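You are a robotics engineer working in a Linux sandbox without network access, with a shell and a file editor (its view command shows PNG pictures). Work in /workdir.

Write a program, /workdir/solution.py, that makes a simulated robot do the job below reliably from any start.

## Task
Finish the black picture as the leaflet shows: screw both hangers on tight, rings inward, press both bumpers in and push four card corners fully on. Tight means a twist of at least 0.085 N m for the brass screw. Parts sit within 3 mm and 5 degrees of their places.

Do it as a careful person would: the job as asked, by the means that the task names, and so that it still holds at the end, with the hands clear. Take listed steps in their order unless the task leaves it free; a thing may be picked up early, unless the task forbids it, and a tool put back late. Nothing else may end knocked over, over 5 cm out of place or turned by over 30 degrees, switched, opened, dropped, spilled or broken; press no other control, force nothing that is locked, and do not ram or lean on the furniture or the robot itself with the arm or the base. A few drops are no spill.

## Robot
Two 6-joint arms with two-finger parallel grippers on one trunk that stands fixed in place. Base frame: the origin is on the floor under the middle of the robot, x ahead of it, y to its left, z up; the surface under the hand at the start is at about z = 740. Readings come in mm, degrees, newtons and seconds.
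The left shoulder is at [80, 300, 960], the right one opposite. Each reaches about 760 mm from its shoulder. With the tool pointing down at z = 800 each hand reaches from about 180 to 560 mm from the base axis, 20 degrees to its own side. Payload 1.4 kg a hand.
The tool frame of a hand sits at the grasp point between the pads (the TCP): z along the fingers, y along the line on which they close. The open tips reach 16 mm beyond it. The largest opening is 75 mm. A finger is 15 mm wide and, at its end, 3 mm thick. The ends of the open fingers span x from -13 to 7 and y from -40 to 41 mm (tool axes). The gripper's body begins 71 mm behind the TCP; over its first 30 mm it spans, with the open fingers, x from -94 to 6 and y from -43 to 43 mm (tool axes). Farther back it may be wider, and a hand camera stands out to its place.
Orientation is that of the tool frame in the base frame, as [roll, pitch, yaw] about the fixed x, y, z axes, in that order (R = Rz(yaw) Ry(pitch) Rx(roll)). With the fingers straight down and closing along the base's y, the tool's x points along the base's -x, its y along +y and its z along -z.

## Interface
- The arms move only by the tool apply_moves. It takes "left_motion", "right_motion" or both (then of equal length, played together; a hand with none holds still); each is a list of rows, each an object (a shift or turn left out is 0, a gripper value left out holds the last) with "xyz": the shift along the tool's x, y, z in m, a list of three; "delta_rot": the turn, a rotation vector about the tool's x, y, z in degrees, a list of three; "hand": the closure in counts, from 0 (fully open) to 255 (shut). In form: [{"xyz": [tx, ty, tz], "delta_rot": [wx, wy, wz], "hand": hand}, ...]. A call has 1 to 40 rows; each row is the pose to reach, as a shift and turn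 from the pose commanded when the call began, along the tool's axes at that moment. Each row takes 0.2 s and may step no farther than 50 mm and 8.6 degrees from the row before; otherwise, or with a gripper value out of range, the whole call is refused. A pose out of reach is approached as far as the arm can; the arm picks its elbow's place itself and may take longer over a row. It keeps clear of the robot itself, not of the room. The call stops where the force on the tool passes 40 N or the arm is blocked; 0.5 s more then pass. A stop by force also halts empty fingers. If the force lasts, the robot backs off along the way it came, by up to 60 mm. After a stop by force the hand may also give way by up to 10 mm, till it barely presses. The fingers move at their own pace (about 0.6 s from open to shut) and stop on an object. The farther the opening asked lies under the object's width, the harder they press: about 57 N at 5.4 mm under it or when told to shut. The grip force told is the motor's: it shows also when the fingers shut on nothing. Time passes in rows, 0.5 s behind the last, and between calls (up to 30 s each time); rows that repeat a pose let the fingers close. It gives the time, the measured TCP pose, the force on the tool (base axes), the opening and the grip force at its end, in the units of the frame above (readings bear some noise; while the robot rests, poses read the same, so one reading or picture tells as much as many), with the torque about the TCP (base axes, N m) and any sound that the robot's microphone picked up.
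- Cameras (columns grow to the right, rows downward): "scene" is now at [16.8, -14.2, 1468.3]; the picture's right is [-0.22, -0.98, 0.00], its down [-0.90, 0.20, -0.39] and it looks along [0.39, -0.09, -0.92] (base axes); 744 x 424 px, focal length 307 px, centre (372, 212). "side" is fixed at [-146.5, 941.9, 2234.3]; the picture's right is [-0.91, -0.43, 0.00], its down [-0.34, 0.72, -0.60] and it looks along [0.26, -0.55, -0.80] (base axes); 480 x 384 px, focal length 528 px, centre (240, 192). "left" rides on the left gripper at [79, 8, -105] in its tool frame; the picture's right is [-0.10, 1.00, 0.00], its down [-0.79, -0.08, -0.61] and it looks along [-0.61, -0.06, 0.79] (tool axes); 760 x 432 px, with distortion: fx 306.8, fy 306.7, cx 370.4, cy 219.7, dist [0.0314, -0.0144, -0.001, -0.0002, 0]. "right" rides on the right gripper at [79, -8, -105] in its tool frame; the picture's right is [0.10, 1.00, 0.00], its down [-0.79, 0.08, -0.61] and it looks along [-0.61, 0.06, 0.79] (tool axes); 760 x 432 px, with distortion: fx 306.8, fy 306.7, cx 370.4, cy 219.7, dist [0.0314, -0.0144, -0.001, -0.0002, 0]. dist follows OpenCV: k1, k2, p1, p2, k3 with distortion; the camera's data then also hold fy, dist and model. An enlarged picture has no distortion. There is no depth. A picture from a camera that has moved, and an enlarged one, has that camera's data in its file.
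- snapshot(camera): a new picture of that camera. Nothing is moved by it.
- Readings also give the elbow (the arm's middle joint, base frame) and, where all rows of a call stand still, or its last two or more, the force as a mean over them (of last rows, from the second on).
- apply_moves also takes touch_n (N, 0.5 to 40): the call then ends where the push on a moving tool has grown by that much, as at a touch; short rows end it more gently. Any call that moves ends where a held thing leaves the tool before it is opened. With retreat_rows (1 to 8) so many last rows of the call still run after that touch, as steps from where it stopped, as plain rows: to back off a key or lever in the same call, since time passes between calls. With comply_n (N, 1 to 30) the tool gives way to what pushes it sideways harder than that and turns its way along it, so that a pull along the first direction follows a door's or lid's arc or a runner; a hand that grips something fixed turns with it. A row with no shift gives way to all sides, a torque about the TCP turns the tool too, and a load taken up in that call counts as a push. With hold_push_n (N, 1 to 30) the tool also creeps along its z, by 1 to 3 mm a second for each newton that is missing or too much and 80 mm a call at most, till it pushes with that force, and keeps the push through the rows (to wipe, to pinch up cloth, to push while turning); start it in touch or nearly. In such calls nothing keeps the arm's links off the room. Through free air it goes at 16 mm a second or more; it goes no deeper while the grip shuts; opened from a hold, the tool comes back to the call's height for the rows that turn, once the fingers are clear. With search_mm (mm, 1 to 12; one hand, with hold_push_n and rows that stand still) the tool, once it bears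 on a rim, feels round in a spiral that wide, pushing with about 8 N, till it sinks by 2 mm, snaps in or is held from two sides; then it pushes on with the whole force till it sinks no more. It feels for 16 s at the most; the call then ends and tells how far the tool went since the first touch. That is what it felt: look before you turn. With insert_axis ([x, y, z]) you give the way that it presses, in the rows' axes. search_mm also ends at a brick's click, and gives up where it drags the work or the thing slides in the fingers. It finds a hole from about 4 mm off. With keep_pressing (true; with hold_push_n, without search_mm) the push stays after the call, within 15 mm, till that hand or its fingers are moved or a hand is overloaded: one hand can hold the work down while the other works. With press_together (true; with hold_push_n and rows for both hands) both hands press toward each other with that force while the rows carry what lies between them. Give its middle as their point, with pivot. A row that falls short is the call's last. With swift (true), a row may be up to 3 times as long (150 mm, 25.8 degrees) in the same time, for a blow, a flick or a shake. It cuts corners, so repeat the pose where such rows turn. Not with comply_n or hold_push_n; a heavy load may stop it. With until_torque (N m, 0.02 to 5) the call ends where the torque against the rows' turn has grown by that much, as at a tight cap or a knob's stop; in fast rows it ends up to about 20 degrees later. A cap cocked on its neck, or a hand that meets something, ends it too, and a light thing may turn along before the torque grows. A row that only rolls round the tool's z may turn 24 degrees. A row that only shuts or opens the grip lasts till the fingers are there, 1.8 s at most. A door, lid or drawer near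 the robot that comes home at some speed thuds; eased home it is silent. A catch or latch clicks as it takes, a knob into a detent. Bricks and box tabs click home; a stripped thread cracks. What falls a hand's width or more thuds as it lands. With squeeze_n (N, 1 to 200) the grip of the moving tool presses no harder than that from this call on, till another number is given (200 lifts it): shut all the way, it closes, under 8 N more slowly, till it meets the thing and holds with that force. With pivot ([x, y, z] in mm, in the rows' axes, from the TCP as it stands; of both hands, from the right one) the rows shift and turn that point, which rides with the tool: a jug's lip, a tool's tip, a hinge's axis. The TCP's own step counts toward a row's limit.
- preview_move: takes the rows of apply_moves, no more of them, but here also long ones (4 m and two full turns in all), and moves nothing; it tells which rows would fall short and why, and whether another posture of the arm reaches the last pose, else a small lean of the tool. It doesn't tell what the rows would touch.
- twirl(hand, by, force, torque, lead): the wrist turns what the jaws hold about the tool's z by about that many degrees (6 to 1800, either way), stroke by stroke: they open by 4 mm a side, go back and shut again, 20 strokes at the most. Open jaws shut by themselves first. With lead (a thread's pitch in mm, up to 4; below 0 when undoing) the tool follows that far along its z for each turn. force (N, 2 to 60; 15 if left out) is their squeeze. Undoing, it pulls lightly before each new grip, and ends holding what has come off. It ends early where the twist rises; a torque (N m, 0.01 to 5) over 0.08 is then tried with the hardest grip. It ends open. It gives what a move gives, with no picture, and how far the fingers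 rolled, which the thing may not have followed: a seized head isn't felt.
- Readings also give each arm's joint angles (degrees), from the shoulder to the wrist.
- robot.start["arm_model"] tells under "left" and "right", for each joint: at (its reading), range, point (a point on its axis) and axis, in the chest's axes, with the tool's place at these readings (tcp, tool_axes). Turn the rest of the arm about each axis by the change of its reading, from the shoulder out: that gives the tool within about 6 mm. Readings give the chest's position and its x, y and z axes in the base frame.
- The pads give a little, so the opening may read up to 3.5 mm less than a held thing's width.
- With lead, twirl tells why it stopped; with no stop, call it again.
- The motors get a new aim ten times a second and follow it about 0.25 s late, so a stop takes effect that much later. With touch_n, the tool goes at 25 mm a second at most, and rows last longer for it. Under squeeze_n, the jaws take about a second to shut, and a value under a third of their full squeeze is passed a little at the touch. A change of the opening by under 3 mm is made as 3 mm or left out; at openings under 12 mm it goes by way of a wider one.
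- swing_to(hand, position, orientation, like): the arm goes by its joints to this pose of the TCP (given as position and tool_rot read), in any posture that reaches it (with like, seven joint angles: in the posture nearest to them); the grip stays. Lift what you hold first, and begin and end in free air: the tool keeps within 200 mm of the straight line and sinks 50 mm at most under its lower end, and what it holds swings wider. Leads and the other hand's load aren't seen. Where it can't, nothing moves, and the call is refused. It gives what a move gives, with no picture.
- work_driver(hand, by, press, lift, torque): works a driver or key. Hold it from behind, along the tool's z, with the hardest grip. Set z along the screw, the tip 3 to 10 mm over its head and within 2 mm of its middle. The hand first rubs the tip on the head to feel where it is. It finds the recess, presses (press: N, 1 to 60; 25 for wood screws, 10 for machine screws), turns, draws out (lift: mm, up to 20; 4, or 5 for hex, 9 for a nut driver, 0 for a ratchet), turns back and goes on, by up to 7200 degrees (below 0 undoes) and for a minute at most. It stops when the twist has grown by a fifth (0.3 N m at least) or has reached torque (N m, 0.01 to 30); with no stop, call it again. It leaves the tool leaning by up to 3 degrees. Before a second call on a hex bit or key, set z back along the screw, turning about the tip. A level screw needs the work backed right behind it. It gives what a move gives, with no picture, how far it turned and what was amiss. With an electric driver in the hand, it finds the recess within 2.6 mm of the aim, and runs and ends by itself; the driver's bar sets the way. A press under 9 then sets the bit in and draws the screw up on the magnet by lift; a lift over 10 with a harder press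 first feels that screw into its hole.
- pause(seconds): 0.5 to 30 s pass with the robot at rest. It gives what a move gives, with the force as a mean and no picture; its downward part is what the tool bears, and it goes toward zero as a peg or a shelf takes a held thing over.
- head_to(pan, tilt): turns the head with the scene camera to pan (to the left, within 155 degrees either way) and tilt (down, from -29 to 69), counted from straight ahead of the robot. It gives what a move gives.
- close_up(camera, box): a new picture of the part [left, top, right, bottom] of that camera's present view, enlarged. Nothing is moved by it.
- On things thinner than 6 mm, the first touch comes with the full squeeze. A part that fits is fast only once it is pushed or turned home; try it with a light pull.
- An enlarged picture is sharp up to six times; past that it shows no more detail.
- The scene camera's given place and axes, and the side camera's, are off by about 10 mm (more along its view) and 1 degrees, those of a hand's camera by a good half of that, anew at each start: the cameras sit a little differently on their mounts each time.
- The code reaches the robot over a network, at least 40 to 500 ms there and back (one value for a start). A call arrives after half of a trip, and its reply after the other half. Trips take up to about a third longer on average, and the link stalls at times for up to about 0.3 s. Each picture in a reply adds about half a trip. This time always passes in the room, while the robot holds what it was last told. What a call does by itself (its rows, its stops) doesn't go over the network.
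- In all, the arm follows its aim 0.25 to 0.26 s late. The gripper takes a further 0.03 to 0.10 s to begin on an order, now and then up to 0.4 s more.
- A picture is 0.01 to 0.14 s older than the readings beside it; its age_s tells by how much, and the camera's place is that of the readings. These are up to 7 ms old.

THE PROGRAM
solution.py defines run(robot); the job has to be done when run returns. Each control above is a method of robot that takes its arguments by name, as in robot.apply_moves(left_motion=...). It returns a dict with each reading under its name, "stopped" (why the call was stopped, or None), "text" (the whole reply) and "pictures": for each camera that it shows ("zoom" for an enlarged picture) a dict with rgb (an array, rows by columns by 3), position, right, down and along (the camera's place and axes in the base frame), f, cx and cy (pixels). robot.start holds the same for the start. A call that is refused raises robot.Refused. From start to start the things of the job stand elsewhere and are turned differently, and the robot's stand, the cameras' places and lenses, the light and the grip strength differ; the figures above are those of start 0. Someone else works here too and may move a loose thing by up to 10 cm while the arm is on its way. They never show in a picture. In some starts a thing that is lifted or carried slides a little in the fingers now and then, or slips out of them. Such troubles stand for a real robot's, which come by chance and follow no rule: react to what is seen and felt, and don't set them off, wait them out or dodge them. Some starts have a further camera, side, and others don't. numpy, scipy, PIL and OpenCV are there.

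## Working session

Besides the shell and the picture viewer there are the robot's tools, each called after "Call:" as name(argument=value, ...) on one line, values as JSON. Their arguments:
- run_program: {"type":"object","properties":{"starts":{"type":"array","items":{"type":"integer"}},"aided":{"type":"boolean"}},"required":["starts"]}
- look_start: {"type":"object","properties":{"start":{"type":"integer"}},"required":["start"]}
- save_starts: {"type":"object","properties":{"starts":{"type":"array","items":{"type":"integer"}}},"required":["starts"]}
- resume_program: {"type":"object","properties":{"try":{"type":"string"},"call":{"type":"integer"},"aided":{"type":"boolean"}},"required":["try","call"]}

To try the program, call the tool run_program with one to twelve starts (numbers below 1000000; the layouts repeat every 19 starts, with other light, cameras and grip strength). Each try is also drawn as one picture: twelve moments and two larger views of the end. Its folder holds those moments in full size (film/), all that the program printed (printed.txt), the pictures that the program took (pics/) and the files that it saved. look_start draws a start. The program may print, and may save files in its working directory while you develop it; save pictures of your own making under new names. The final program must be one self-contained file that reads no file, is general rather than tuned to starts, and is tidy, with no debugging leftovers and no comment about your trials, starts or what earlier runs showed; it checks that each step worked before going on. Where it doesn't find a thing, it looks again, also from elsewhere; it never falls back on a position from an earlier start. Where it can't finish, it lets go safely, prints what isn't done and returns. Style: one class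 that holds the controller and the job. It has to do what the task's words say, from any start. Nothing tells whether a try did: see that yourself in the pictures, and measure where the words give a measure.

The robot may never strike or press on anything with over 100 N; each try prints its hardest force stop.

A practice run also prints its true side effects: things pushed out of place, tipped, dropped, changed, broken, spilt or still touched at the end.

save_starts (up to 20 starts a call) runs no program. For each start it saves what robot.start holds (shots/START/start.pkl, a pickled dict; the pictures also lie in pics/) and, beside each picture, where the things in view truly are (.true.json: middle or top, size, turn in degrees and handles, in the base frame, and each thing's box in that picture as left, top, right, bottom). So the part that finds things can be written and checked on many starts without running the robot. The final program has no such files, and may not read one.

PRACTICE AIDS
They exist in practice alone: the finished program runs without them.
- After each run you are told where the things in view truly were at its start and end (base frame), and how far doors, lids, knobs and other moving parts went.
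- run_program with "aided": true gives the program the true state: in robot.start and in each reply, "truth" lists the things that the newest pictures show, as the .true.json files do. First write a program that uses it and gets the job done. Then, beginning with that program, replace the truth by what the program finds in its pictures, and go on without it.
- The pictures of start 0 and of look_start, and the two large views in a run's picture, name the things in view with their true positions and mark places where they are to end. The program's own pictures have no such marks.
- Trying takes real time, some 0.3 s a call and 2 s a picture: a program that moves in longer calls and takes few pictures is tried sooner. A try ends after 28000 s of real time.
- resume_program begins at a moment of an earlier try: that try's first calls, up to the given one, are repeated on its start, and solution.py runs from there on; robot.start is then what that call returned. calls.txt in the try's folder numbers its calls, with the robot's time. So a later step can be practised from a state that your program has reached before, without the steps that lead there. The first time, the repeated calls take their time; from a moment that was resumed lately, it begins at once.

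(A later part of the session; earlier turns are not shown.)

Call:
run_program(starts=[151,137,140,141], aided=true)

```text
start 151: the program ran to its end; ended at 1279 s after 720 calls; force stops 0; side effects: none; picture: runs/053_start151/film.png
truly, at the start (base frame, mm): corner protector middle [287.0, 284.0, 754.0], turned 180.0 degrees; corner protector middle [286.0, 184.0, 754.0], turned 180.0 degrees; corner protector middle [402.0, 183.0, 754.0], turned 180.0 degrees; corner protector middle [403.0, 283.0, 754.0], turned 180.0 degrees; strap hanger middle [298.0, -334.0, 762.0], turned 72.0 degrees; strap hanger middle [200.0, -422.0, 751.0], turned 135.0 degrees; brass screw middle [293.0, -262.0, 748.0], turned -116.0 degrees; wall bumper middle [216.0, -364.0, 759.0], turned -85.0 degrees; brass screw middle [371.0, -352.0, 759.0], turned 44.0 degrees; electric cross screwdriver middle [430.0, -410.0, 910.0], turned -90.0 degrees; way bar (green end pushed in: it drives in; red: o middle [425.0, -410.0, 859.0], slid to 5.0 (shut -5.0, open 5.0); black picture frame middle [350.0, -66.0, 813.0], turned -90.0 degrees; corner board middle [344.0, 234.0, 745.0], turned -90.0 degrees; electric cross screwdriver shaft middle [430.0, -411.0, 806.0], turned to -0.0 degrees (shut 0.0, open 360.0); hanger board middle [345.0, -381.0, 748.0], turned -90.0 degrees; tool block middle [430.0, -411.0, 786.0], turned -90.0 degrees
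truly, at the end (base frame, mm): corner protector middle [450.0, -143.0, 813.0], turned 89.0 degrees; corner protector middle [248.0, -141.0, 813.0], turned -1.0 degrees; corner protector middle [452.0, 9.0, 813.0], turned 179.0 degrees; corner protector middle [250.0, 11.0, 813.0], turned -91.0 degrees; strap hanger middle [386.0, 9.0, 835.0], turned -90.0 degrees; strap hanger middle [383.0, -142.0, 835.0], turned 89.0 degrees; wall bumper middle [240.0, -35.0, 826.0], turned -156.0 degrees; brass screw middle [384.0, -151.0, 821.0], turned -172.0 degrees; wall bumper middle [240.0, -95.0, 826.0], turned 75.0 degrees; electric cross screwdriver middle [427.0, -413.0, 910.0], turned -91.0 degrees; way bar (green end pushed in: it drives in; red: o middle [423.0, -412.0, 859.0], slid to 5.0 (shut -5.0, open 5.0); hanger board middle [345.0, -381.0, 748.0], turned -90.0 degrees; electric cross screwdriver shaft middle [429.0, -411.0, 806.0], turned to -4428.7 degrees (shut 0.0, open 360.0); tool block middle [430.0, -411.0, 786.0], turned -90.0 degrees; corner board middle [344.0, 234.0, 745.0], turned -90.0 degrees
truly, parts that move: way bar (green end pushed in: it drives in; red: o slides from -5 (shut) to 5 (open) mm: 5 at the start, 5 to 5 on the way, 5 at the end; electric cross screwdriver shaft turns from 0 (shut) to 360 (open) degrees: -0 at the start, -4428.7 to -0 on the way, -4428.7 at the end

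start 137: the program ran to its end; ended at 1810 s after 567 calls; force stops 0; side effects: none; picture: runs/053_start137/film.png
truly, at the start (base frame, mm): corner protector middle [422.0, 248.0, 754.0], turned -179.0 degrees; corner protector middle [423.0, 148.0, 754.0], turned -179.0 degrees; corner protector middle [539.0, 150.0, 754.0], turned -179.0 degrees; corner protector middle [538.0, 250.0, 754.0], turned -179.0 degrees; strap hanger middle [439.0, -393.0, 762.0], turned -105.0 degrees; strap hanger middle [380.0, -404.0, 762.0], turned 88.0 degrees; brass screw middle [550.0, -339.0, 759.0], turned 167.0 degrees; wall bumper middle [355.0, -473.0, 748.0], turned 150.0 degrees; brass screw middle [524.0, -490.0, 759.0], turned 22.0 degrees; wall bumper middle [410.0, -551.0, 748.0], turned 135.0 degrees; electric cross screwdriver middle [580.0, -460.0, 910.0], turned -90.0 degrees; black picture frame middle [500.0, -116.0, 813.0], turned -90.0 degrees; corner board middle [480.0, 199.0, 745.0], turned -89.0 degrees; hanger board middle [495.0, -431.0, 748.0], turned -90.0 degrees; picture cradle middle [500.0, -116.0, 777.0], turned -90.0 degrees; tool block middle [580.0, -461.0, 786.0], turned -90.0 degrees
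truly, at the end (base frame, mm): corner protector middle [422.0, 248.0, 754.0], turned -179.0 degrees; corner protector middle [423.0, 148.0, 754.0], turned -179.0 degrees; corner protector middle [539.0, 150.0, 754.0], turned -179.0 degrees; corner protector middle [538.0, 250.0, 754.0], turned -179.0 degrees; strap hanger middle [366.0, -266.0, 741.0], turned 175.0 degrees; strap hanger middle [508.0, -39.0, 835.0], turned -89.0 degrees; brass screw middle [508.0, -30.0, 821.0], turned -155.0 degrees; wall bumper middle [355.0, -473.0, 748.0], turned 150.0 degrees; brass screw middle [524.0, -490.0, 759.0], turned 22.0 degrees; wall bumper middle [410.0, -551.0, 748.0], turned 135.0 degrees; black picture frame middle [474.0, -116.0, 813.0], turned -89.0 degrees; picture cradle middle [474.0, -116.0, 777.0], turned -89.0 degrees; hanger board middle [495.0, -431.0, 748.0], turned -90.0 degrees; tool block middle [579.0, -461.0, 786.0], turned -90.0 degrees; electric cross screwdriver shaft middle [580.0, -461.0, 806.0], turned to -2415.7 degrees (shut 0.0, open 360.0); way bar (green end pushed in: it drives in; red: o middle [576.0, -460.0, 860.0], slid to 5.0 (shut -5.0, open 5.0)
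truly, parts that move: way bar (green end pushed in: it drives in; red: o slides from -5 (shut) to 5 (open) mm: 5 at the start, 5 to 5 on the way, 5 at the end; electric cross screwdriver shaft turns from 0 (shut) to 360 (open) degrees: -0 at the start, -2415.7 to -0 on the way, -2415.7 at the end
EXC

start 140: the program ran to its end; ended at 1131 s after 760 calls; force stops 0; side effects: none; picture: runs/053_start140/film.png
truly, at the start (base frame, mm): corner protector middle [444.0, 352.0, 754.0], turned 171.0 degrees; corner protector middle [428.0, 254.0, 754.0], turned 171.0 degrees; corner protector middle [543.0, 236.0, 754.0], turned 171.0 degrees; corner protector middle [558.0, 334.0, 754.0], turned 171.0 degrees; strap hanger middle [518.0, -380.0, 762.0], turned -85.0 degrees; strap hanger middle [371.0, -273.0, 762.0], turned 164.0 degrees; wall bumper middle [369.0, -366.0, 759.0], turned 49.0 degrees; brass screw middle [451.0, -370.0, 759.0], turned -9.0 degrees; wall bumper middle [517.0, -266.0, 759.0], turned -170.0 degrees; corner board middle [493.0, 294.0, 745.0], turned -99.0 degrees; electric cross screwdriver middle [580.0, -360.0, 910.0], turned -90.0 degrees; way bar (green end pushed in: it drives in; red: o middle [575.0, -360.0, 859.0], slid to 5.0 (shut -5.0, open 5.0); hanger board middle [495.0, -331.0, 748.0], turned -90.0 degrees; electric cross screwdriver shaft middle [580.0, -360.0, 806.0], turned to -0.0 degrees (shut 0.0, open 360.0); tool block middle [580.0, -361.0, 786.0], turned -90.0 degrees
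truly, at the end (base frame, mm): corner protector middle [603.0, 60.0, 813.0], turned 180.0 degrees; corner protector middle [399.0, -91.0, 813.0], turned 0.0 degrees; corner protector middle [400.0, 61.0, 813.0], turned 0.0 degrees; corner protector middle [600.0, -92.0, 813.0], turned 180.0 degrees; strap hanger middle [535.0, 60.0, 835.0], turned -90.0 degrees; strap hanger middle [535.0, -91.0, 835.0], turned 89.0 degrees; brass screw middle [534.0, -101.0, 821.0], turned -16.0 degrees; wall bumper middle [390.0, 15.0, 826.0], turned 101.0 degrees; brass screw middle [535.0, 69.0, 821.0], turned 117.0 degrees; wall bumper middle [390.0, -45.0, 826.0], turned -151.0 degrees
truly, parts that move: way bar (green end pushed in: it drives in; red: o slides from -5 (shut) to 5 (open) mm: 5 at the start, 5 to 5 on the way, 5 at the end; electric cross screwdriver shaft turns from 0 (shut) to 360 (open) degrees: -0 at the start, -4581.7 to -0 on the way, -4581.7 at the end

start 141: the program ran to its end; ended at 1128 s after 695 calls; force stops 0; side effects: none; picture: runs/053_start141/film.png
truly, at the start (base frame, mm): corner protector middle [373.0, 186.0, 754.0], turned -175.0 degrees; corner protector middle [381.0, 86.0, 754.0], turned -175.0 degrees; corner protector middle [497.0, 95.0, 754.0], turned -175.0 degrees; corner protector middle [489.0, 195.0, 754.0], turned -175.0 degrees; strap hanger middle [407.0, -505.0, 762.0], turned -89.0 degrees; strap hanger middle [324.0, -533.0, 762.0], turned 88.0 degrees; brass screw middle [541.0, -400.0, 759.0], turned 52.0 degrees; wall bumper middle [469.0, -516.0, 759.0], turned -103.0 degrees; brass screw middle [302.0, -425.0, 748.0], turned 78.0 degrees; wall bumper middle [569.0,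 -406.0, 759.0], turned -101.0 degrees; electric cross screwdriver middle [530.0, -510.0, 910.0], turned -90.0 degrees; way bar (green end pushed in: it drives in; red: o middle [525.0, -510.0, 859.0], slid to 5.0 (shut -5.0, open 5.0); hanger board middle [445.0, -481.0, 748.0], turned -90.0 degrees; black picture frame middle [450.0, -166.0, 813.0], turned -90.0 degrees; corner board middle [435.0, 140.0, 745.0], turned -85.0 degrees; picture cradle middle [450.0, -166.0, 777.0], turned -90.0 degrees
truly, at the end (base frame, mm): corner protector middle [349.0, -241.0, 813.0], turned 0.0 degrees; corner protector middle [551.0, -242.0, 813.0], turned 180.0 degrees; corner protector middle [551.0, -90.0, 813.0], turned -90.0 degrees; corner protector middle [350.0, -90.0, 813.0], turned 0.0 degrees; strap hanger middle [485.0, -90.0, 835.0], turned -90.0 degrees; strap hanger middle [485.0, -241.0, 835.0], turned 90.0 degrees; brass screw middle [485.0, -81.0, 821.0], turned 88.0 degrees; wall bumper middle [340.0, -135.0, 826.0], turned 136.0 degrees; brass screw middle [485.0, -251.0, 821.0], turned -59.0 degrees; wall bumper middle [340.0, -195.0, 826.0], turned -114.0 degrees; electric cross screwdriver middle [529.0, -512.0, 910.0], turned -90.0 degrees; hanger board middle [445.0, -481.0, 748.0], turned -90.0 degrees; way bar (green end pushed in: it drives in; red: o middle [524.0, -511.0, 859.0], slid to 5.0 (shut -5.0, open 5.0)
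truly, parts that move: way bar (green end pushed in: it drives in; red: o slides from -5 (shut) to 5 (open) mm: 5 at the start, 5 to 5 on the way, 5 at the end; electric cross screwdriver shaft turns from 0 (shut) to 360 (open) degrees: -0 at the start, -4576.4 to -0 on the way, -4576.4 at the end
```

```bash
cd /workdir; ./ov 053; ./lg 053_start137 1 330
```

```text
--- runs/053_start137
31:cradle: the cradle did not slide
105:right screw: the load has left the hand
115:right screw: the hanger is not where it was
123:right screw: the hanger is not where it was
132:right screw: the hanger is not where it was
156:right screw: the hanger is not where it was
186:right screw: the hanger is not where it was
260:right screw: the screw is not in its hole
273:right screw: the hanger is not where it was
305:right screw: the hanger is not where it was
333:right screw: the hanger is not where it was
363:right screw: the hanger is not where it was
407:    raise RuntimeError(trouble)
408:RuntimeError: the hanger is not where it was
414:    try: experiment(spy)
417:    try: job.run()
426:    if job.troubles>=MAXT: raise KeyError('too many troubles')
428:KeyError: 'too many troubles'
429:wall 2524.8529682159424 cpu 782.680963439 views 251
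   FINAL right hanger None 0	 TRUE [ 0.34 151.39 -0.3 ] yaw -89.0 tilt 0
   FINAL left screw [ 0. 0. -9.45 0. 0. 0. ] 0	 TRUE [ 0.5 0.39 -10. ] yaw -155.0 tilt 0
   FINAL right screw [ 11.07 -289.88 -72.37 0.12 -0.15 -0. ] 10	 TRUE [ 0.5 170.39 -10. ] yaw -155.0 tilt 0
   FINAL left bumper [ -12.91 -385.61 -78.18 0.15 -0.06 -0. ] 0	 TRUE [ -15.21 -384.87 -77.8 ] yaw 150.0 tilt 0
   FINAL right bumper [ 41.15 -404.18 -78.11 0.28 -0.24 -0. ] 0	 TRUE [ -15.21 -324.87 -77.8 ] yaw 150.0 tilt 0
   FINAL upper left corner [-31.21 291.08 -61.36 85.77 -34.77 35.33] 0	 TRUE [-31.11 189.08 -59. ] yaw -179.0 tilt 90
   FINAL upper right corner [-30.35 337.92 -62.32 -84.43 -35.29 -34.77] 0	 TRUE [-31.11 340.57 -59. ] yaw -179.0 tilt 90
   FINAL lower left corner [ 49.99 291.14 -62.25 85.18 36.21 -34.84] 0	 TRUE [ 54.36 189.1 -59. ] yaw -179.0 tilt 90
   FINAL lower right corner [ 50.21 337.73 -62.32 -84.57 34.89 35.87] 0	 TRUE [ 54.36 340.6 -59. ] yaw -179.0 tilt 90
--- runs/053_start140
82:left screw: the screw is not where it was
480:The picture is finished.
502:wall 1758.6375751495361 cpu 90.415909522 views 291
   FINAL left screw [-0. -0. -9.45 0. 0. -0. ] 1	 TRUE [ 0. 0. -10.] yaw 117.0 tilt 0
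   FINAL right screw [-0. 0. -9.45 0. 0. -0. ] 0	 TRUE [ -1. 0. -10.] yaw -16.0 tilt 0
   FINAL upper left corner [ 2. 0.34 -0.02 -0.02 0.13 0.16] 0	 TRUE [2.25 0.25 0. ] yaw 180.0 tilt 0
--- runs/053_start141
310:right bumper: the place is out of reach
469:The picture is finished.
491:wall 1724.3037304878235 cpu 95.490322439 views 282
   FINAL left screw [ 0. -0. -9.45 0. 0. 0. ] 0	 TRUE [ 0. 0. -10.] yaw 88.0 tilt 0
   FINAL right screw [ 0. -0. -9.45 0. 0. 0. ] 0	 TRUE [ 0. 0. -10.] yaw -59.0 tilt 0
--- runs/053_start151
291:right bumper: the bumper is not where it was
300:right bumper: the bumper is not where it was
465:The picture is finished.
487:wall 1944.9706089496613 cpu 201.187535804 views 292
   FINAL right hanger [-1.13 0.27 -0.01 -0.11 -0.11 -0.13] 0	 TRUE [-2. 0. -0.3] yaw 89.0 tilt 0
   FINAL left screw [ 0. -0. -9.45 0. 0. 0. ] 0	 TRUE [ -1. -169. -10.] yaw -172.0 tilt 0
   FINAL right screw [-0. -0. -9.45 0. 0. 0. ] 0	 TRUE [ -1. 1. -10.] yaw -172.0 tilt 0
   FINAL left bumper [0. 0. 0. 0. 0. 0.] 0	 TRUE [0. 2. 0.2] yaw -156.0 tilt 0
   FINAL right bumper [ 0. -0. 0. 0. 0. 0.] 2	 TRUE [0. 2. 0.2] yaw 75.0 tilt 0
   FINAL lower left corner [-0.65 0.39 0. -0.01 0.08 0. ] 0	 TRUE [0.75 2.25 0. ] yaw -91.0 tilt 0
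   FINAL lower right corner [-0.62 -0.17 -0. 0.06 0.07 0.08] 0	 TRUE [-1.25 1.75 0. ] yaw -1.0 tilt 0
24:STEP draw_picture cradle # 37 77.5
draw left -30.0 0.41 0.21 # 37 77.5
truth black picture frame [500 -116 813] -90.0 0
truth picture cradle [500 -116 777] -90.0 0
>> #62 stopped in row 1 (left hand): the held thing left the tool; the commanded pose is now the measured one
track [27 0.1 0 0 0 0.8] 0.44 1.0 tilt 0.13 v 22
cradle: the cradle did not slide
track [-0.6 -0.4 0 0 0 0.8] 0.0 1.0 tilt 0.74 v 23
track [55.4 0.6 0 0 0 0.8] 0.91 1.0 tilt 0.08 v 24
36:STEP draw_picture cradle # 69 122.8
37:STEP mount_hanger left screw # 70 122.8
38:move left hanger right 21.6 25.0 1.08 # 70 122.8
held [-1 0.2 -0.2 0 -1.4 -0.6] 0.36 SLID 0.56 0.88 22.0 v 29
swoop [-0.1 -1.9 2.9] # 85
swoop [0.3 -0.7 2.8] # 87
swoop [0.8 -0.6 0.4] # 89
gauge [1 -0.7 0.4]
slid [0.9 0 0.2 0 0.1 -0.3] # 92
slid [-0.2 0.6 1.4 -0.1 -0.3 -0.1] # 100
slid [-0.2 0.7 0.1 0.1 -0.4 -0.1] # 104
OFFSET left hanger [-0.2 0.6 0 0.2 0 0.4] TRUE [0.3 1.4 -0.3] yaw -89.0 tilt 0
63:move left screw right 9 -25.0 1.12 # 110 176.1
OFFSET left hanger [-0.4 0.8 0 0.4 0 1.1] TRUE [0.3 1.4 -0.3] yaw -89.0 tilt 0
swoop [-1.2 -1.1 2.9] # 125
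swoop [2 -0.8 0.2] # 127
gauge [2.1 -0.9 0.1]
swoop [1.3 -1.3 4] # 131
swoop [0.3 -0.7 1.9] # 133
swoop [0.5 -0.4 -2.5] # 135
tried [0.1 0 -0.1] aim [-0.1 0.3] trim [0 0] TRUE [1.5 -0.6 0] yaw -111.0 tilt 0
OFFSET left screw [0.1 0 0 0.9 -0.4 0] TRUE [1.5 -0.6 0] yaw -111.0 tilt 0
OFFSET left hanger [0.3 0 0 0.4 0 0.1] TRUE [1.3 0.4 -0.3] yaw -89.0 tilt 0
97:STEP mount_hanger right screw # 146 223.9
98:move right hanger right 21.6 -15.0 1.17 # 146 223.9
>> #156 stopped in row 23 (right hand): the held thing left the tool; the commanded pose is now the measured one
right screw: the load has left the hand
114:STEP mount_hanger right screw # 170 249.0
right screw: the hanger is not where it was
examine [380.5 -288.3 741.3] [('hanger', np.float64(-0.87), np.float64(0.59)), ('hanger', np.float64(-0.87), np.float64(0.59)), ('hanger', np.float64(-0.87), np.float64(0.6)), ('hanger', np.
120:STEP mount_hanger right screw # 174 354.4
shove right hanger right [-0.1 25 0] 8.0 2.5 -0.0 # 174 354.4
right screw: the hanger is not where it was
SEAT lower right corner [0.6 0.6 0.1 1] False v 84 TRUE [54.3 339.6 -59] yaw -179.0 tilt 90
examine [381.2 -263.4 741.3] [('hanger', np.float64(-0.88), np.float64(0.59)), ('hanger', np.float64(-0.88), np.float64(0.59)), ('hanger', np.float64(-0.88), np.float64(0.59)), ('hanger', np
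129:STEP mount_hanger right screw # 186 388.8
shove right hanger right [-21.6 -12.6 0] 8.0 2.5 -0.0 # 186 388.8
see right hanger [0.9 -0.7 0 0 0 1.6] 0.46 1.0 v 87
right screw: the hanger is not where it was
SEAT lower right corner [0.6 0.6 0.1 1] False v 89 TRUE [54.3 339.6 -59] yaw -179.0 tilt 90
examine [360.9 -281.1 741.6] [('hanger', np.float64(-0.86), np.float64(0.49)), ('hanger', np.float64(-0.87), np.float64(0.64)), ('hanger', np.float64(-0.87), np.float64(0.64)), ('hanger', np
155:STEP mount_hanger right screw # 238 594.5
right screw: the hanger is not where it was
SEAT upper right corner [0.6 0.6 0.2 1] False v 113 TRUE [-31.1 339.6 -59] yaw -179.0 tilt 90
examine [374.4 -278 741.5] [('hanger', np.float64(-0.87), np.float64(0.63)), ('hanger', np.float64(-0.86), np.float64(0.52)), ('hanger', np.float64(0.5), np.float64(0.49)), ('hanger', np.flo
183:STEP mount_hanger right screw # 284 797.0
shove right hanger right [-25 -0.1 0] 8.0 2.5 -0.0 # 284 797.0
see right hanger [0.6 -0.1 0 0 0.1 1.1] 0.47 1.0 v 136
right screw: the hanger is not where it was
SEAT lower right corner [0.6 0.6 0.2 1] False v 138 TRUE [54.3 339.6 -59] yaw -179.0 tilt 90
examine [349.4 -278.3 741.5] [('hanger', np.float64(0.5), np.float64(0.52)), ('hanger', np.float64(0.49), np.float64(0.51)), ('hanger', np.float64(0.5), np.float64(0.51)), ('hanger', np.floa
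212:STEP tighten left screw # 339 1026.0
tip [-3.3 -1.4] sight [0.6 0 -0.8] 168 0.72 v 166
tip [-2.7 3.6] sight [-0.3 -0.8 -0.4] 152 0.63 v 168
over [1 -0.7 5.5] trim [0 0] # 365
tip [-0.2 -0.6] sight [0.6 0 -0.8] 153 0.7 v 169
tip [-0.4 -0.6] sight [-0.3 -0.8 -0.4] 158 0.61 v 170
over [1 -0.9 5.1] trim [0 0] # 368
TRUTH driver shaft [37.5 83.4 21] None None 0.0 [0 0 1]
tip [0.2 -0.6] sight [0.6 0 -0.8] 112 0.64 v 171
tip [0.1 -1.1] sight [-0.3 -0.8 -0.4] 147 0.55 v 172
set [-0.1 0.2 -2.6] trim [0 0] # 371
TRUTH driver shaft [36.5 84.4 13] None None 0.0 [0 0 1]
5 err [2.4 -0.3 0.9 0.1 -0.3 -0.2] F [0.7 0.5 2.8] w 41.8 # 375
TRUTH driver shaft [36.5 84.4 13] None None 0.0 [0 0 1]
7 err [2.7 0.2 1 0.1 -0.3 -0.2] F [2.1 2.3 2.4] w 41.8 # 376
TRUTH driver shaft [36.5 84.4 13] None None -65.2 [0 0 1]
11 err [3.7 1.1 -3 0.2 -0.5 -0.1] F [2.5 1.6 4.6] w 41.8 # 380
TRUTH driver shaft [35.5 84.4 8] None None -1108.9 [0 0 1]
>> #385 heard: click
11 err [3.6 0.4 -8.8 -0.5 -0.8 2.1] F [1.4 -1.7 7.4] w 41.8 # 385
TRUTH brass screw [35.5 85.4 -3] -155.0 0
TRUTH driver shaft [35.5 85.4 2] None None -2262.6 [0 0 1]
untwist 2 err [-1.3 -2.2 -1.6 -0.5 0.1 2.2] F [-0.5 -1.1 -4.7] w 41.8 # 386
TRUTH driver shaft [35.5 85.4 2] None None -2262.6 [0 0 1]
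up 12 err [-1.6 -2.9 4.3 -0.8 0.5 2.2] F [-1.4 -1.2 -7] w 41.8 # 387
TRUTH driver shaft [35.5 84.4 8] None None -2262.6 [0 0 1]
track [-0.2 -1 0 0 0 -0.2] 0.0 0.8 tilt 1.72 v 175
untwist 5 err [-1.1 -1.8 -1.2 -0.2 0.4 4.6] F [1.7 0.8 -1.5] w 41.8 # 389
TRUTH driver shaft [35.5 85.4 2] None None -2262.6 [0 0 1]
up 12 err [-0.9 -0.1 9.1 0.1 0.4 4.8] F [-0.5 0.5 -4.8] w 41.8 # 390
TRUTH driver shaft [36.5 86.4 13] None None -2262.6 [0 0 1]
up 19 err [-0.7 -0.1 16.4 0.1 0.3 4.8] F [-1.5 -0.1 -4.2] w 41.8 # 392
TRUTH driver shaft [36.5 87.4 20] None None -2262.6 [0 0 1]
up 26 err [0.3 0.7 24.6 0.2 0.1 4.8] F [-4.5 -1.7 -4.5] w 41.8 # 394
TRUTH driver shaft [37.5 87.4 29] None None -2262.6 [0 0 1]
TRUTH strap hanger [-108.6 -149.1 -83] 150.0 149
TRUTH strap hanger [35.3 76.4 11] -89.0 0
TRUTH brass screw [35.5 85.4 -3] -155.0 0
259:STEP tighten right screw # 395 1121.2
right screw: the screw is not in its hole
tip [-0.8 0.7] sight [0.6 -0.5 -0.7] 134 0.74 v 180
stow err [0 0.8 59.3 -0.1 -0.5 0.1] F [0.3 -0.8 2.4] w 41.8 # 404
stow err [25.1 -6.7 69.3 -1.3 -4.3 0.6] F [1.6 -1 0.5] w 41.8 # 409
stow err [17.7 -5.4 64.2 -0.7 -3.1 -0.2] F [0.8 -0.2 1] w 41.8 # 412
stow err [12 -1.7 64.1 -0.6 -2.2 0.3] F [0.7 -0.3 2.2] w 41.8 # 415
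stow err [15.7 -2.3 64 -0.5 -2.8 0.1] F [1.6 -0.4 3.2] w 41.8 # 417
stow err [2.8 -1.9 54.4 -0.2 -0.5 -0.1] F [1.9 -0.5 -0.4] w 41.8 # 422
stow err [5.5 -1.4 9.5 -0.2 -1 -0.3] F [0.6 -1.9 0.8] w 41.8 # 423
272:STEP tighten right screw # 428 1176.9
right screw: the hanger is not where it was
examine [366.8 -278.8 741.3] [('hanger', np.float64(0.5), np.float64(0.48)), ('hanger', np.float64(1.0), np.float64(0.47)), ('hanger', np.float64(0.49), np.float64(0.49)), ('hanger', np.floa
302:STEP tighten right screw # 472 1382.0
shove right hanger right [25 0.1 0] 8.0 2.5 0.0 # 472 1382.0
right screw: the hanger is not where it was
SEAT lower right corner [0.6 0.6 0.1 1] False v 207 TRUE [54.4 340.6 -59] yaw -179.0 tilt 90
examine [391.7 -278.4 741.5] [('hanger', np.float64(-0.87), np.float64(0.59)), ('hanger', np.float64(-0.87), np.float64(0.59)), ('hanger', np.float64(-0.86), np.float64(0.59)), ('hanger', np
330:STEP tighten right screw # 511 1544.6
```

```bash
cd /workdir && sed -n 97,156p runs/053_start137/out.txt | cut -c1-260; cat src/b_shapes.py
```

```text
STEP mount_hanger right screw # 146 223.9
move right hanger right 21.6 -15.0 1.17  # 146 223.9
   first right hanger [ 0.94  0.38 -1.05 -0.58  1.11  1.14] 0.8 v 63
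   see right hanger [ 0.59 -0.48 -0.29  1.27 -1.16 -0.23] 0.61 1.0 v 64
   see right hanger [-0.15 -0.21  0.43  0.77  0.3   0.23] 0.59 1.0 v 65
   pinch 0.58 1 w 22.0 [ 0.6  -0.18 -0.89  0.2  -0.23  0.46]
   held [-0.31  0.11  0.02  0.1  -1.51  0.28] 0.6  0.6 0.91 22.0 v 66
   >> #156 stopped in row 23 (right hand): the held thing left the tool; the commanded pose is now the measured one
right screw: the load has left the hand
TROUBLE
== checkpoint  call 156 t=244.1
   track [ 0.  0.  0. -0. -0.  0.] 0.93 0.94 tilt 0.04 v 67
   spot hanger [501.64 -20.2  739.73] 1.0 0.45 v 69
   spot hanger [ 392.1  -293.75  745.81] -0.86 0.56 v 70
   spot hanger [ 392.06 -293.71  745.85] -0.86 0.58 v 70
   spot hanger [ 392.22 -293.71  745.81] -0.86 0.59 v 75
   spot hanger [ 392.17 -293.67  745.84] -0.86 0.59 v 75
STEP mount_hanger right screw # 170 249.0
right screw: the hanger is not where it was
TROUBLE
== checkpoint  call 170 t=249.0
   track [-0.01 -0.    0.   -0.   -0.    0.  ] 0.93 0.94 tilt 0.04 v 79
   examine [ 380.5  -288.3   741.34] [('hanger', np.float64(-0.87), np.float64(0.59)), ('hanger', np.float64(-0.87), np.float64(0.59)), ('hanger', np.float64(-0.87), np.float64(0.6)), ('hanger', np.float64(-0.87), np.float64(0.59)), ('hanger', np.float64(-0.87
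STEP mount_hanger right screw # 174 354.4
shove right hanger right [-0.09 25.    0.  ] 8.0 2.5 -0.0 # 174 354.4
   see right hanger [ 0.65 -1.25 -0.02 -0.09  0.02 -0.69] 0.53 0.96 v 82
right screw: the hanger is not where it was
TROUBLE
== checkpoint  call 180 t=380.2
   track [ 0.01 -0.    0.   -0.   -0.    0.  ] 0.93 0.94 tilt 0.04 v 83
   SEAT lower right corner [0.62 0.62 0.15 1.  ] False v 84      TRUE [ 54.34 339.6  -59.  ] yaw -179.0 tilt 90
   examine [ 381.16 -263.45  741.26] [('hanger', np.float64(-0.88), np.float64(0.59)), ('hanger', np.float64(-0.88), np.float64(0.59)), ('hanger', np.float64(-0.88), np.float64(0.59)), ('hanger', np.float64(-0.88), np.float64(0.58)), ('hanger', np.float64(-0.8
STEP mount_hanger right screw # 186 388.8
shove right hanger right [-21.6  -12.58  -0.  ] 8.0 2.5 -0.0 # 186 388.8
   see right hanger [ 0.95 -0.71 -0.    0.03 -0.01  1.62] 0.46 1.0 v 87
right screw: the hanger is not where it was
TROUBLE
== checkpoint  call 192 t=414.8
   track [-0.  0.  0. -0. -0.  0.] 0.93 0.94 tilt 0.04 v 88
   SEAT lower right corner [0.61 0.62 0.11 1.  ] False v 89      TRUE [ 54.34 339.6  -59.  ] yaw -179.0 tilt 90
   examine [ 360.88 -281.15  741.58] [('hanger', np.float64(-0.86), np.float64(0.49)), ('hanger', np.float64(-0.87), np.float64(0.64)), ('hanger', np.float64(-0.87), np.float64(0.64)), ('hanger', np.float64(-0.86), np.float64(0.57)), ('hanger', np.float64(-0.8
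   spot hanger [ 384.05 -284.15  745.81] -0.87 0.59 v 92
   spot hanger [ 384.04 -284.15  745.83] -0.87 0.59 v 92
   spot hanger [ 384.02 -284.1   745.81] -0.87 0.57 v 93
   spot hanger [ 384.21 -284.08  745.83] -0.86 0.55 v 93
   spot hanger [ 384.09 -284.17  745.82] -0.86 0.58 v 94
   spot hanger [ 384.14 -284.16  745.8 ] -0.86 0.56 v 94
   spot hanger [ 353.56 -264.71  753.25] 0.51 0.48 v 96
   spot hanger [501.57 -20.11 739.73] 1.0 0.46 v 99
   spot hanger [ 384.89 -284.12  745.73] -0.87 0.56 v 102
   spot hanger [ 384.96 -284.12  745.81] -0.87 0.56 v 102
   spot hanger [ 384.86 -284.2   745.85] -0.87 0.55 v 102
   spot hanger [ 383.02 -285.07  745.84] -0.87 0.51 v 104
   spot hanger [ 382.87 -285.25  745.84] -0.87 0.48 v 104
   spot hanger [ 384.15 -284.46  745.87] -0.86 0.49 v 108
   spot hanger [ 385.51 -284.51  745.95] -0.86 0.71 v 109
   spot hanger [ 385.55 -284.6   745.96] -0.86 0.69 v 109
   spot hanger [ 385.82 -284.43  745.67] -0.87 0.64 v 109
STEP mount_hanger right screw # 238 594.5
right screw: the hanger is not where it was
# ---------------------------------------------------------------- the things

def brick(x, y, z):
    return np.array(list(itertools.product(x, y, z)), float)


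def circle(radius, x=0.0, y=0.0, z=0.0, count=24):
    angles = np.arange(count) * 2 * np.pi / count
    return np.c_[x + radius * np.cos(angles), y + radius * np.sin(angles), np.full(count, float(z))]


def rectangle(half_length, half_width, x=0.0):
    """A loop of short stretches, so that it may run past a camera."""
    corners = np.c_[np.multiply((half_length, half_width), QUADRANTS) + (x, 0), np.zeros(4)]
    sides = [np.linspace(a, b, int(norm(b - a) / 15), endpoint=False) for a, b in zip(corners, np.roll(corners, -1, 0))]
    return np.roll(np.vstack(sides), 1, 0)


def lathe(*profile):
    return np.vstack([circle(radius, z=z) for radius, z in profile])


def wire(points, radius):
    """One round rod for each stretch between the points."""
    rods = []
        across = np.linalg.svd((b - a)[None])[2][1:]
        rim = circle(radius, count=10)[:, :2] @ across
        rods.append(np.vstack([a + rim, b + rim]))
    return rods


def shape(name, pieces, pitch, loops=(), **more):
    """A thing made of convex pieces, with flat loops drawn on it.

    The pitch is the spacing of the points at which its outline is tested.
    """
    points = np.vstack(list(pieces) + [loop for loop, _ in loops])
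    middle = (points.min(0) + points.max(0)) / 2
    few = points[np.unique((points @ brick(*[(-1, 0.01, 1.02)] * 3).T).argmax(0))]
    return Record(name=name, pieces=pieces, loops=loops, pitch=pitch, points=points, few=few,
                  middle=middle, radius=norm(points - middle).max(), **more)


def pinches(place, width, pad, pitches, squeeze, flips=(0, 180), play=6, worth=1.0, graze=0.0):
    """Ways to pinch a thing across the y axis of a place on it, with the pad's point there.

    The grips are the thing's poses in tool axes. Holds of less worth are for tight spots.
    Graze is how much nearer than usual the fingertips may come to what lies under them.
    """
    return [Record(grip=inverse(place @ DOWN @ turn('y', pitch) @ turn('z', flip) @ shift(*np.negative(pad))),
                   width=width, opening=width + 2 * play, squeeze=squeeze, pitch=pitch, worth=worth, graze=graze)
            for pitch in pitches for flip in flips]


def resting(model, *turns):
    """The poses in which the thing, so turned, stands on the origin."""
    turns = np.array(turns)
    x, y, _ = carry(turns, model.middle).T
    return shift(-x, -y, -carry(turns, model.points)[..., 2].min(1)) @ turns


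TABLE_Z, BOARD_Z, PICTURE_Z = 740.0, 751.0, 824.0
PICTURE_HALF, PICTURE_THICKNESS = np.array([125.0, 100.0]), 22.0
SCREW_HOLES = ((35.0, 85.0), (35.0, -85.0))
BUMPER_HOLES = ((-110.0, 30.0), (-110.0, -30.0))
SCREW_TRAVEL, CRADLE_TRAVEL = 9.45, 43.0
QUADRANTS = ((1, 1), (-1, 1), (-1, -1), (1, -1))
UPRIGHT, ROUND = np.eye(4), turn('z', np.arange(0.0, 360, 10))
ALL_ROUND, SLANTS = np.arange(-180.0, 180, 5), np.arange(-50.0, 51, 10)

# The picture's origin is in the middle of its back, with x toward its top.
PICTURE = shape('picture', [], 5, [(rectangle(123.5, 98.5), 1), (rectangle(11.2, 25.8, 53.1), 1)]
                + [(circle(2.6, *hole, count=16), -1) for hole in SCREW_HOLES + BUMPER_HOLES])
TAPED_PICTURE = shape('picture', [], 3, PICTURE.loops + [(rectangle(102.6, 77.85), 0), (rectangle(80.25, 55.95), 0)])
PICTURE_BACK = brick(np.arange(-121.0, 122), np.arange(-96.0, 97), (0,)).reshape(243, -1, 3)
# How yellow its back is: the rim, the tape, the panel and the label, as (near, far, half width, shade).
PICTURE_PATTERN = ((-125, 125, 100, 1.0), (-105, 105, 79, 2.0), (-81, 81, 56, 0.9), (50, 72, 25, 0.0))

# Of each part: the turns that leave it alike, how far it wobbles in the fingers,
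# the range of its tints, the score that marks a find, its holds, the ways in which it may rest, those in which it
# waits for a new hold, and the tilts from which it drops into these.
RING_PLANE = shift(13.6, 0, 3) @ turn('y', -56)
RING = carry(RING_PLANE, np.vstack([(0, -7, 0), (0, -9.5, 0), np.roll(circle(9.5, 10.8, count=12), 3, 0)[:7],
                                    (0, 9.5, 0), (0, 7, 0)]))
RING_HOLDS = pinches(RING_PLANE @ shift(8.5) @ turn('y', 56), 21.6, (0.5, 0, 10), ALL_ROUND, 25)
HANGER = shape('hanger', [brick((-8.4, 15.4), (-7.2, 7.2), (0, 1.55)), brick((11.5, 15.5), (-7.2, 7.2), (1.55, 4.4))]
               + wire(RING, 1.1), 1.2, [(circle(3.17, z=1.55, count=16), 0), (circle(3.17, count=16)[::-1], 0)],
               alike=UPRIGHT[None], wobble=(0.8, 0.9, 0.8, 2.5, 2.5, 4), tints=((-1, -1), (0.26, 0.42)), sure=0.6,
               tilts=turn('y', np.array([0.0, 7, 19])),
               holds=RING_HOLDS + pinches(shift(-1, 0, 0.7), 14.4, (0, 0, 12), ALL_ROUND, 25))
ASKEW = (25, -25, 155, -155)
HANGER.holds += pinches(RING_PLANE @ shift(8) @ turn('y', 56), 21.6, (0, 0, 11), SLANTS, 12, ASKEW, 3.5, 0.3)
HANGER.holds += pinches(shift(-3, 0, 0.7), 14.4, (0, 0, 11), SLANTS - 60, 12, ASKEW, 5, 0.3)
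for place in (RING_PLANE @ shift(17.5) @ turn('y', 90), shift(-4, 0, 0.8) @ turn('y', -90)):
    HANGER.holds += pinches(place @ turn('z', 90), 2, (0, 0, 11), SLANTS, 25, worth=0.33)
    for lean in (0, 20, -20):
        HANGER.holds += pinches(place @ shift(z=1.5) @ turn('y', lean) @ turn('z', 90), 2, (0, 0, 12.5), SLANTS[1::2], 25,
                                (0, 180) + ASKEW, 4.5, 0.25 - abs(lean) / 300)
HANGER.holds += [hold for aside in (-3, 0, 3.5) for hold in pinches(
    RING_PLANE @ shift(9) @ turn('y', 56), 21.6, (aside, 0, 12.5), SLANTS, 25, play=3, worth=0.7)]
for pad in ((-4.3, 0, 13.6), (3.6, 0, 13.6)):
    HANGER.holds += pinches(RING_PLANE @ shift(6.5) @ turn('y', 56), 21.6, pad, np.arange(-75.0, 31, 7.5), 25,
                            play=3.5, worth=0.6, graze=1.3)
HANGER.rests = resting(HANGER, UPRIGHT, turn('y', 60), turn('y', 210), turn('x', 80), turn('x', -80))
HANGER.waits = HANGER.rests[:2]

SCREW = shape('screw', [lathe((1.8, 0), (2.5, 0.9), (2.5, 12)), lathe((4.5, 12), (4.5, 14.8), (3.6, 16))], 0.7,
              [(circle(radius, z=16, count=16), 0) for radius in (2.85, 3.6)], alike=ROUND, wobble=(0.6, 0.5, 0.6, 4, 4, 1),
              tints=((0, 0.6), (2, 4)), sure=0.6, tilts=[UPRIGHT],
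              holds=pinches(shift(z=13.4), 9, (0, 0, 11.5), ALL_ROUND, 25, (0,)))
SCREW.holds += pinches(shift(z=14.5), 9, (0, 0, 13.3), SLANTS, 25, (0,), 3, 0.6)
SCREW.holds += [hold for sign in (1, -1) for pitch in np.arange(30.0, 111, 10) for hold in pinches(
    shift(z=13.4), 9, (sign * np.interp(pitch, (55, 105), (3.6, -3.6)) - 0.5, 0, 12.7), [sign * pitch], 25, (0,), 5, 0.9)]
SCREW.rests = resting(SCREW, UPRIGHT, turn('y', 80), turn('y', 180), turn('y', 13))
SCREW.waits = SCREW.rests[:2]
SCREW_HEAD = shape('screw head', SCREW.pieces[1:], 0.7, SCREW.loops[:1])

BUMPER = shape('bumper', [lathe((1, 0), (2.4, 2.4), (2.4, 6)), lathe((7.5, 6), (7.5, 13), (5.3, 15.6))], 1,
               [(circle(5.3, z=15.6, count=16), 0)], alike=ROUND, wobble=(0.6, 0.5, 0.6, 2, 2, 1),
               tints=((-0.2, -0.3), (0.2, 0.32)), sure=0.65, tilts=turn('y', np.array([0.0, 14, -14])),
               holds=pinches(shift(z=10), 15, (0, 0, 12), ALL_ROUND, 25, (0,)))
BUMPER.holds += pinches(shift(z=11.8), 15, (0, 0, 12.5), SLANTS, 25, (0,), 3.5, 0.7)
BUMPER.holds += pinches(shift(z=8.5), 15, (0, 0, 12), SLANTS + 180, 25, (0,), worth=0.9)
for pad, worth in (((-4.2, 0, 12.8), 0.5), ((3.2, 0, 12.8), 0.5), ((-4.4, 0, 14.1), 0.25)):
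    BUMPER.holds += [hold for pitch in ALL_ROUND[np.sign(ALL_ROUND % 90) > 0] for hold in pinches(
        shift(z=9.8 + 2.3 * np.cos(np.radians(pitch))), 15, pad, [pitch], 25, (0,), 3.5, worth)]
BUMPER.rests = resting(BUMPER, UPRIGHT, turn('y', 90), turn('y', 180), turn('y', 43))
BUMPER.waits = BUMPER.rests[:2]

# A corner stands on its mouth with its tip along z. It is held by its faces or, very gently, by a wall's ends.
CORNER_FACE = np.array([(x, 13.55, z) for x, z in ((-34.2, 0), (-36.8, 3.6), (0, 40.3), (36.8, 3.6), (34.2, 0))])
CORNER_FACES = [CORNER_FACE, CORNER_FACE * (-1, -1, 1)]
CORNER_TIP, CORNER_DEPTH, CORNER_RUN_UP = np.array([0, 0, 40.3]), 37.8, 27.0
CORNER = shape('corner', [np.vstack(CORNER_FACES)], 2, [(face, 0) for face in CORNER_FACES],
               alike=turn('z', np.array([0.0, 180])), wobble=(1.2, 0.6, 1.2, 0.4, 1.5, 1), tints=((0.08, 0.15), (0.45, 0.58)), sure=0.7,
               tilts=[UPRIGHT] + [turn('y', way) @ turn('x', -28) @ turn('y', -way) for way in (0, 110, -110)],
               holds=pinches(shift(z=31), 27, (0, 0, 11), np.arange(-50.0, 51, 10), 18, (0,))
               + pinches(shift(25, 0, 7), 27, (0, 0, 11), np.arange(80.0, 151, 10), 10)
               + [hold for wall in (45, -45) for pitch in np.arange(-40.0, 71, 5) for hold in pinches(
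                   shift(z=3.55) @ turn('y', wall) @ shift(0, 2, 23) @ turn('y', -90) @ turn('x', -90),
                   52, (0, 0, np.interp(pitch, (20, 60), (4, 10))), [pitch], 9)])
CORNER.rests = resting(CORNER, turn('x', 90), UPRIGHT, turn('y', 135))
CORNER.waits = CORNER.rests[:1]
CORNER_TOP = shape('corner face', [], 2, CORNER.loops)
CORNER_LIP = shape('corner lip', [], 2, [(face[::2] * (1, 1, 0.001), 0) for face in CORNER_FACES])

PARTS_BOARD = shape('parts board', [], 8, [(rectangle(129.7, 109.6), 0)])
CORNER_BOARD = shape('corner board', [], 8, [(rectangle(119.7, 109.4), 0)])
CRADLE = shape('cradle', [brick((-139, 139), (-22, 22), (-84, -10))], 4, alike=UPRIGHT[None],
               holds=pinches(shift(-134, 0, -19), 44, (0, 0, 10), SLANTS, 200)
               + pinches(shift(-135, 0, -16), 44, (-5, 0, 10), SLANTS, 200, worth=0.9))
LEAFLET_LEAN = turn('y', 31)
LEAFLET = shape('leaflet', [carry(LEAFLET_LEAN, brick((0, 1), (-212, 212), (0, 300)))], 12)
BLOCK = shape('tool block', [brick((-35, 35), (-52.5, 52.5), (0, 70))], 4, [(circle(5, z=70, count=12), -1)])
BLOCK_HOLE = shape('hole', [], 1, [(circle(5, z=64), -1)])
DRIVER = shape('driver', [np.vstack([circle(radius, 15 * x, 15 * y, z, 12) for x, y in QUADRANTS
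                                     for radius, z in ((2, 111), (6, 115), (6, 216), (2, 220))])], 4,
               alike=turn('z', np.array([0.0, 90, 180, 270])),
               holds=pinches(shift(z=172), 42, (-6, 0, -4), np.arange(-90.0, -34, 5), 200, (0,), 0))
DRIVER.room = (-26, -24, 60), (26, 24, 222)
DRIVER.few = np.vstack([DRIVER.few, brick((0,), (0,), range(0, 100, 12)), circle(28, z=100, count=8)])
BIT = shape('bit', [lathe((0.7, 0), (2.65, 6.5), (2.65, 23.5)), lathe((3.05, 23.5), (3.05, 60))], 0.7)
FINGER_END = np.array([(6.3, 0, -6), (6.3, 0, 13.2), (4.5, 0, 15), (-5.3, 0, 15), (-24, 0, -6),
                       (5.8, 6, -6), (5.8, 2.3, 13), (4.2, 1.8, 14.7), (-5.3, 1.8, 14.7), (-22, 4, -6)])
FINGER = np.vstack([FINGER_END, brick((-70, 7), (0, 26), (-60,))])
PALM = brick((-94, 8), (-66, 66), (-100, -60))
FINGERS = shape('fingers', [(FINGER_END + (0, FULL_OPENING / 2, 0)) * (1, sign, 1) for sign in (1, -1)], 0.5)


def corner_seat(quadrant):
    """The pose of a fitted corner in the picture's axes."""
    return (shift(*PICTURE_HALF * quadrant, -PICTURE_THICKNESS / 2) @ turn('z', np.degrees(np.arctan2(*quadrant[::-1])))
            @ turn('y', 90) @ turn('z', 90) @ shift(z=-CORNER_DEPTH))


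def corner_entries():
    """Poses, from its seat, in which a corner hangs partly on; and how much worse each is than straight and deep."""
    poses, costs = [], []
    for skew, aside, depth in itertools.product((0, 9, -9, 17, -17, 25, -25), (0, 8, -8, 15, -15, 19, -19), (15, 19, 23)):
        widest = max(depth * np.tan(np.radians(45 + sign * skew)) + sign * aside for sign in (1, -1))
        if abs(aside) + depth < CORNER_DEPTH - 3 and widest < 33:
            poses.append(shift(z=CORNER_DEPTH) @ turn('y', skew) @ shift(-aside, 0, -depth))
            costs.append(0.01 * abs(skew) + 0.005 * abs(aside) + 0.03 * (23 - depth))
    return np.array(poses), np.array(costs)
```

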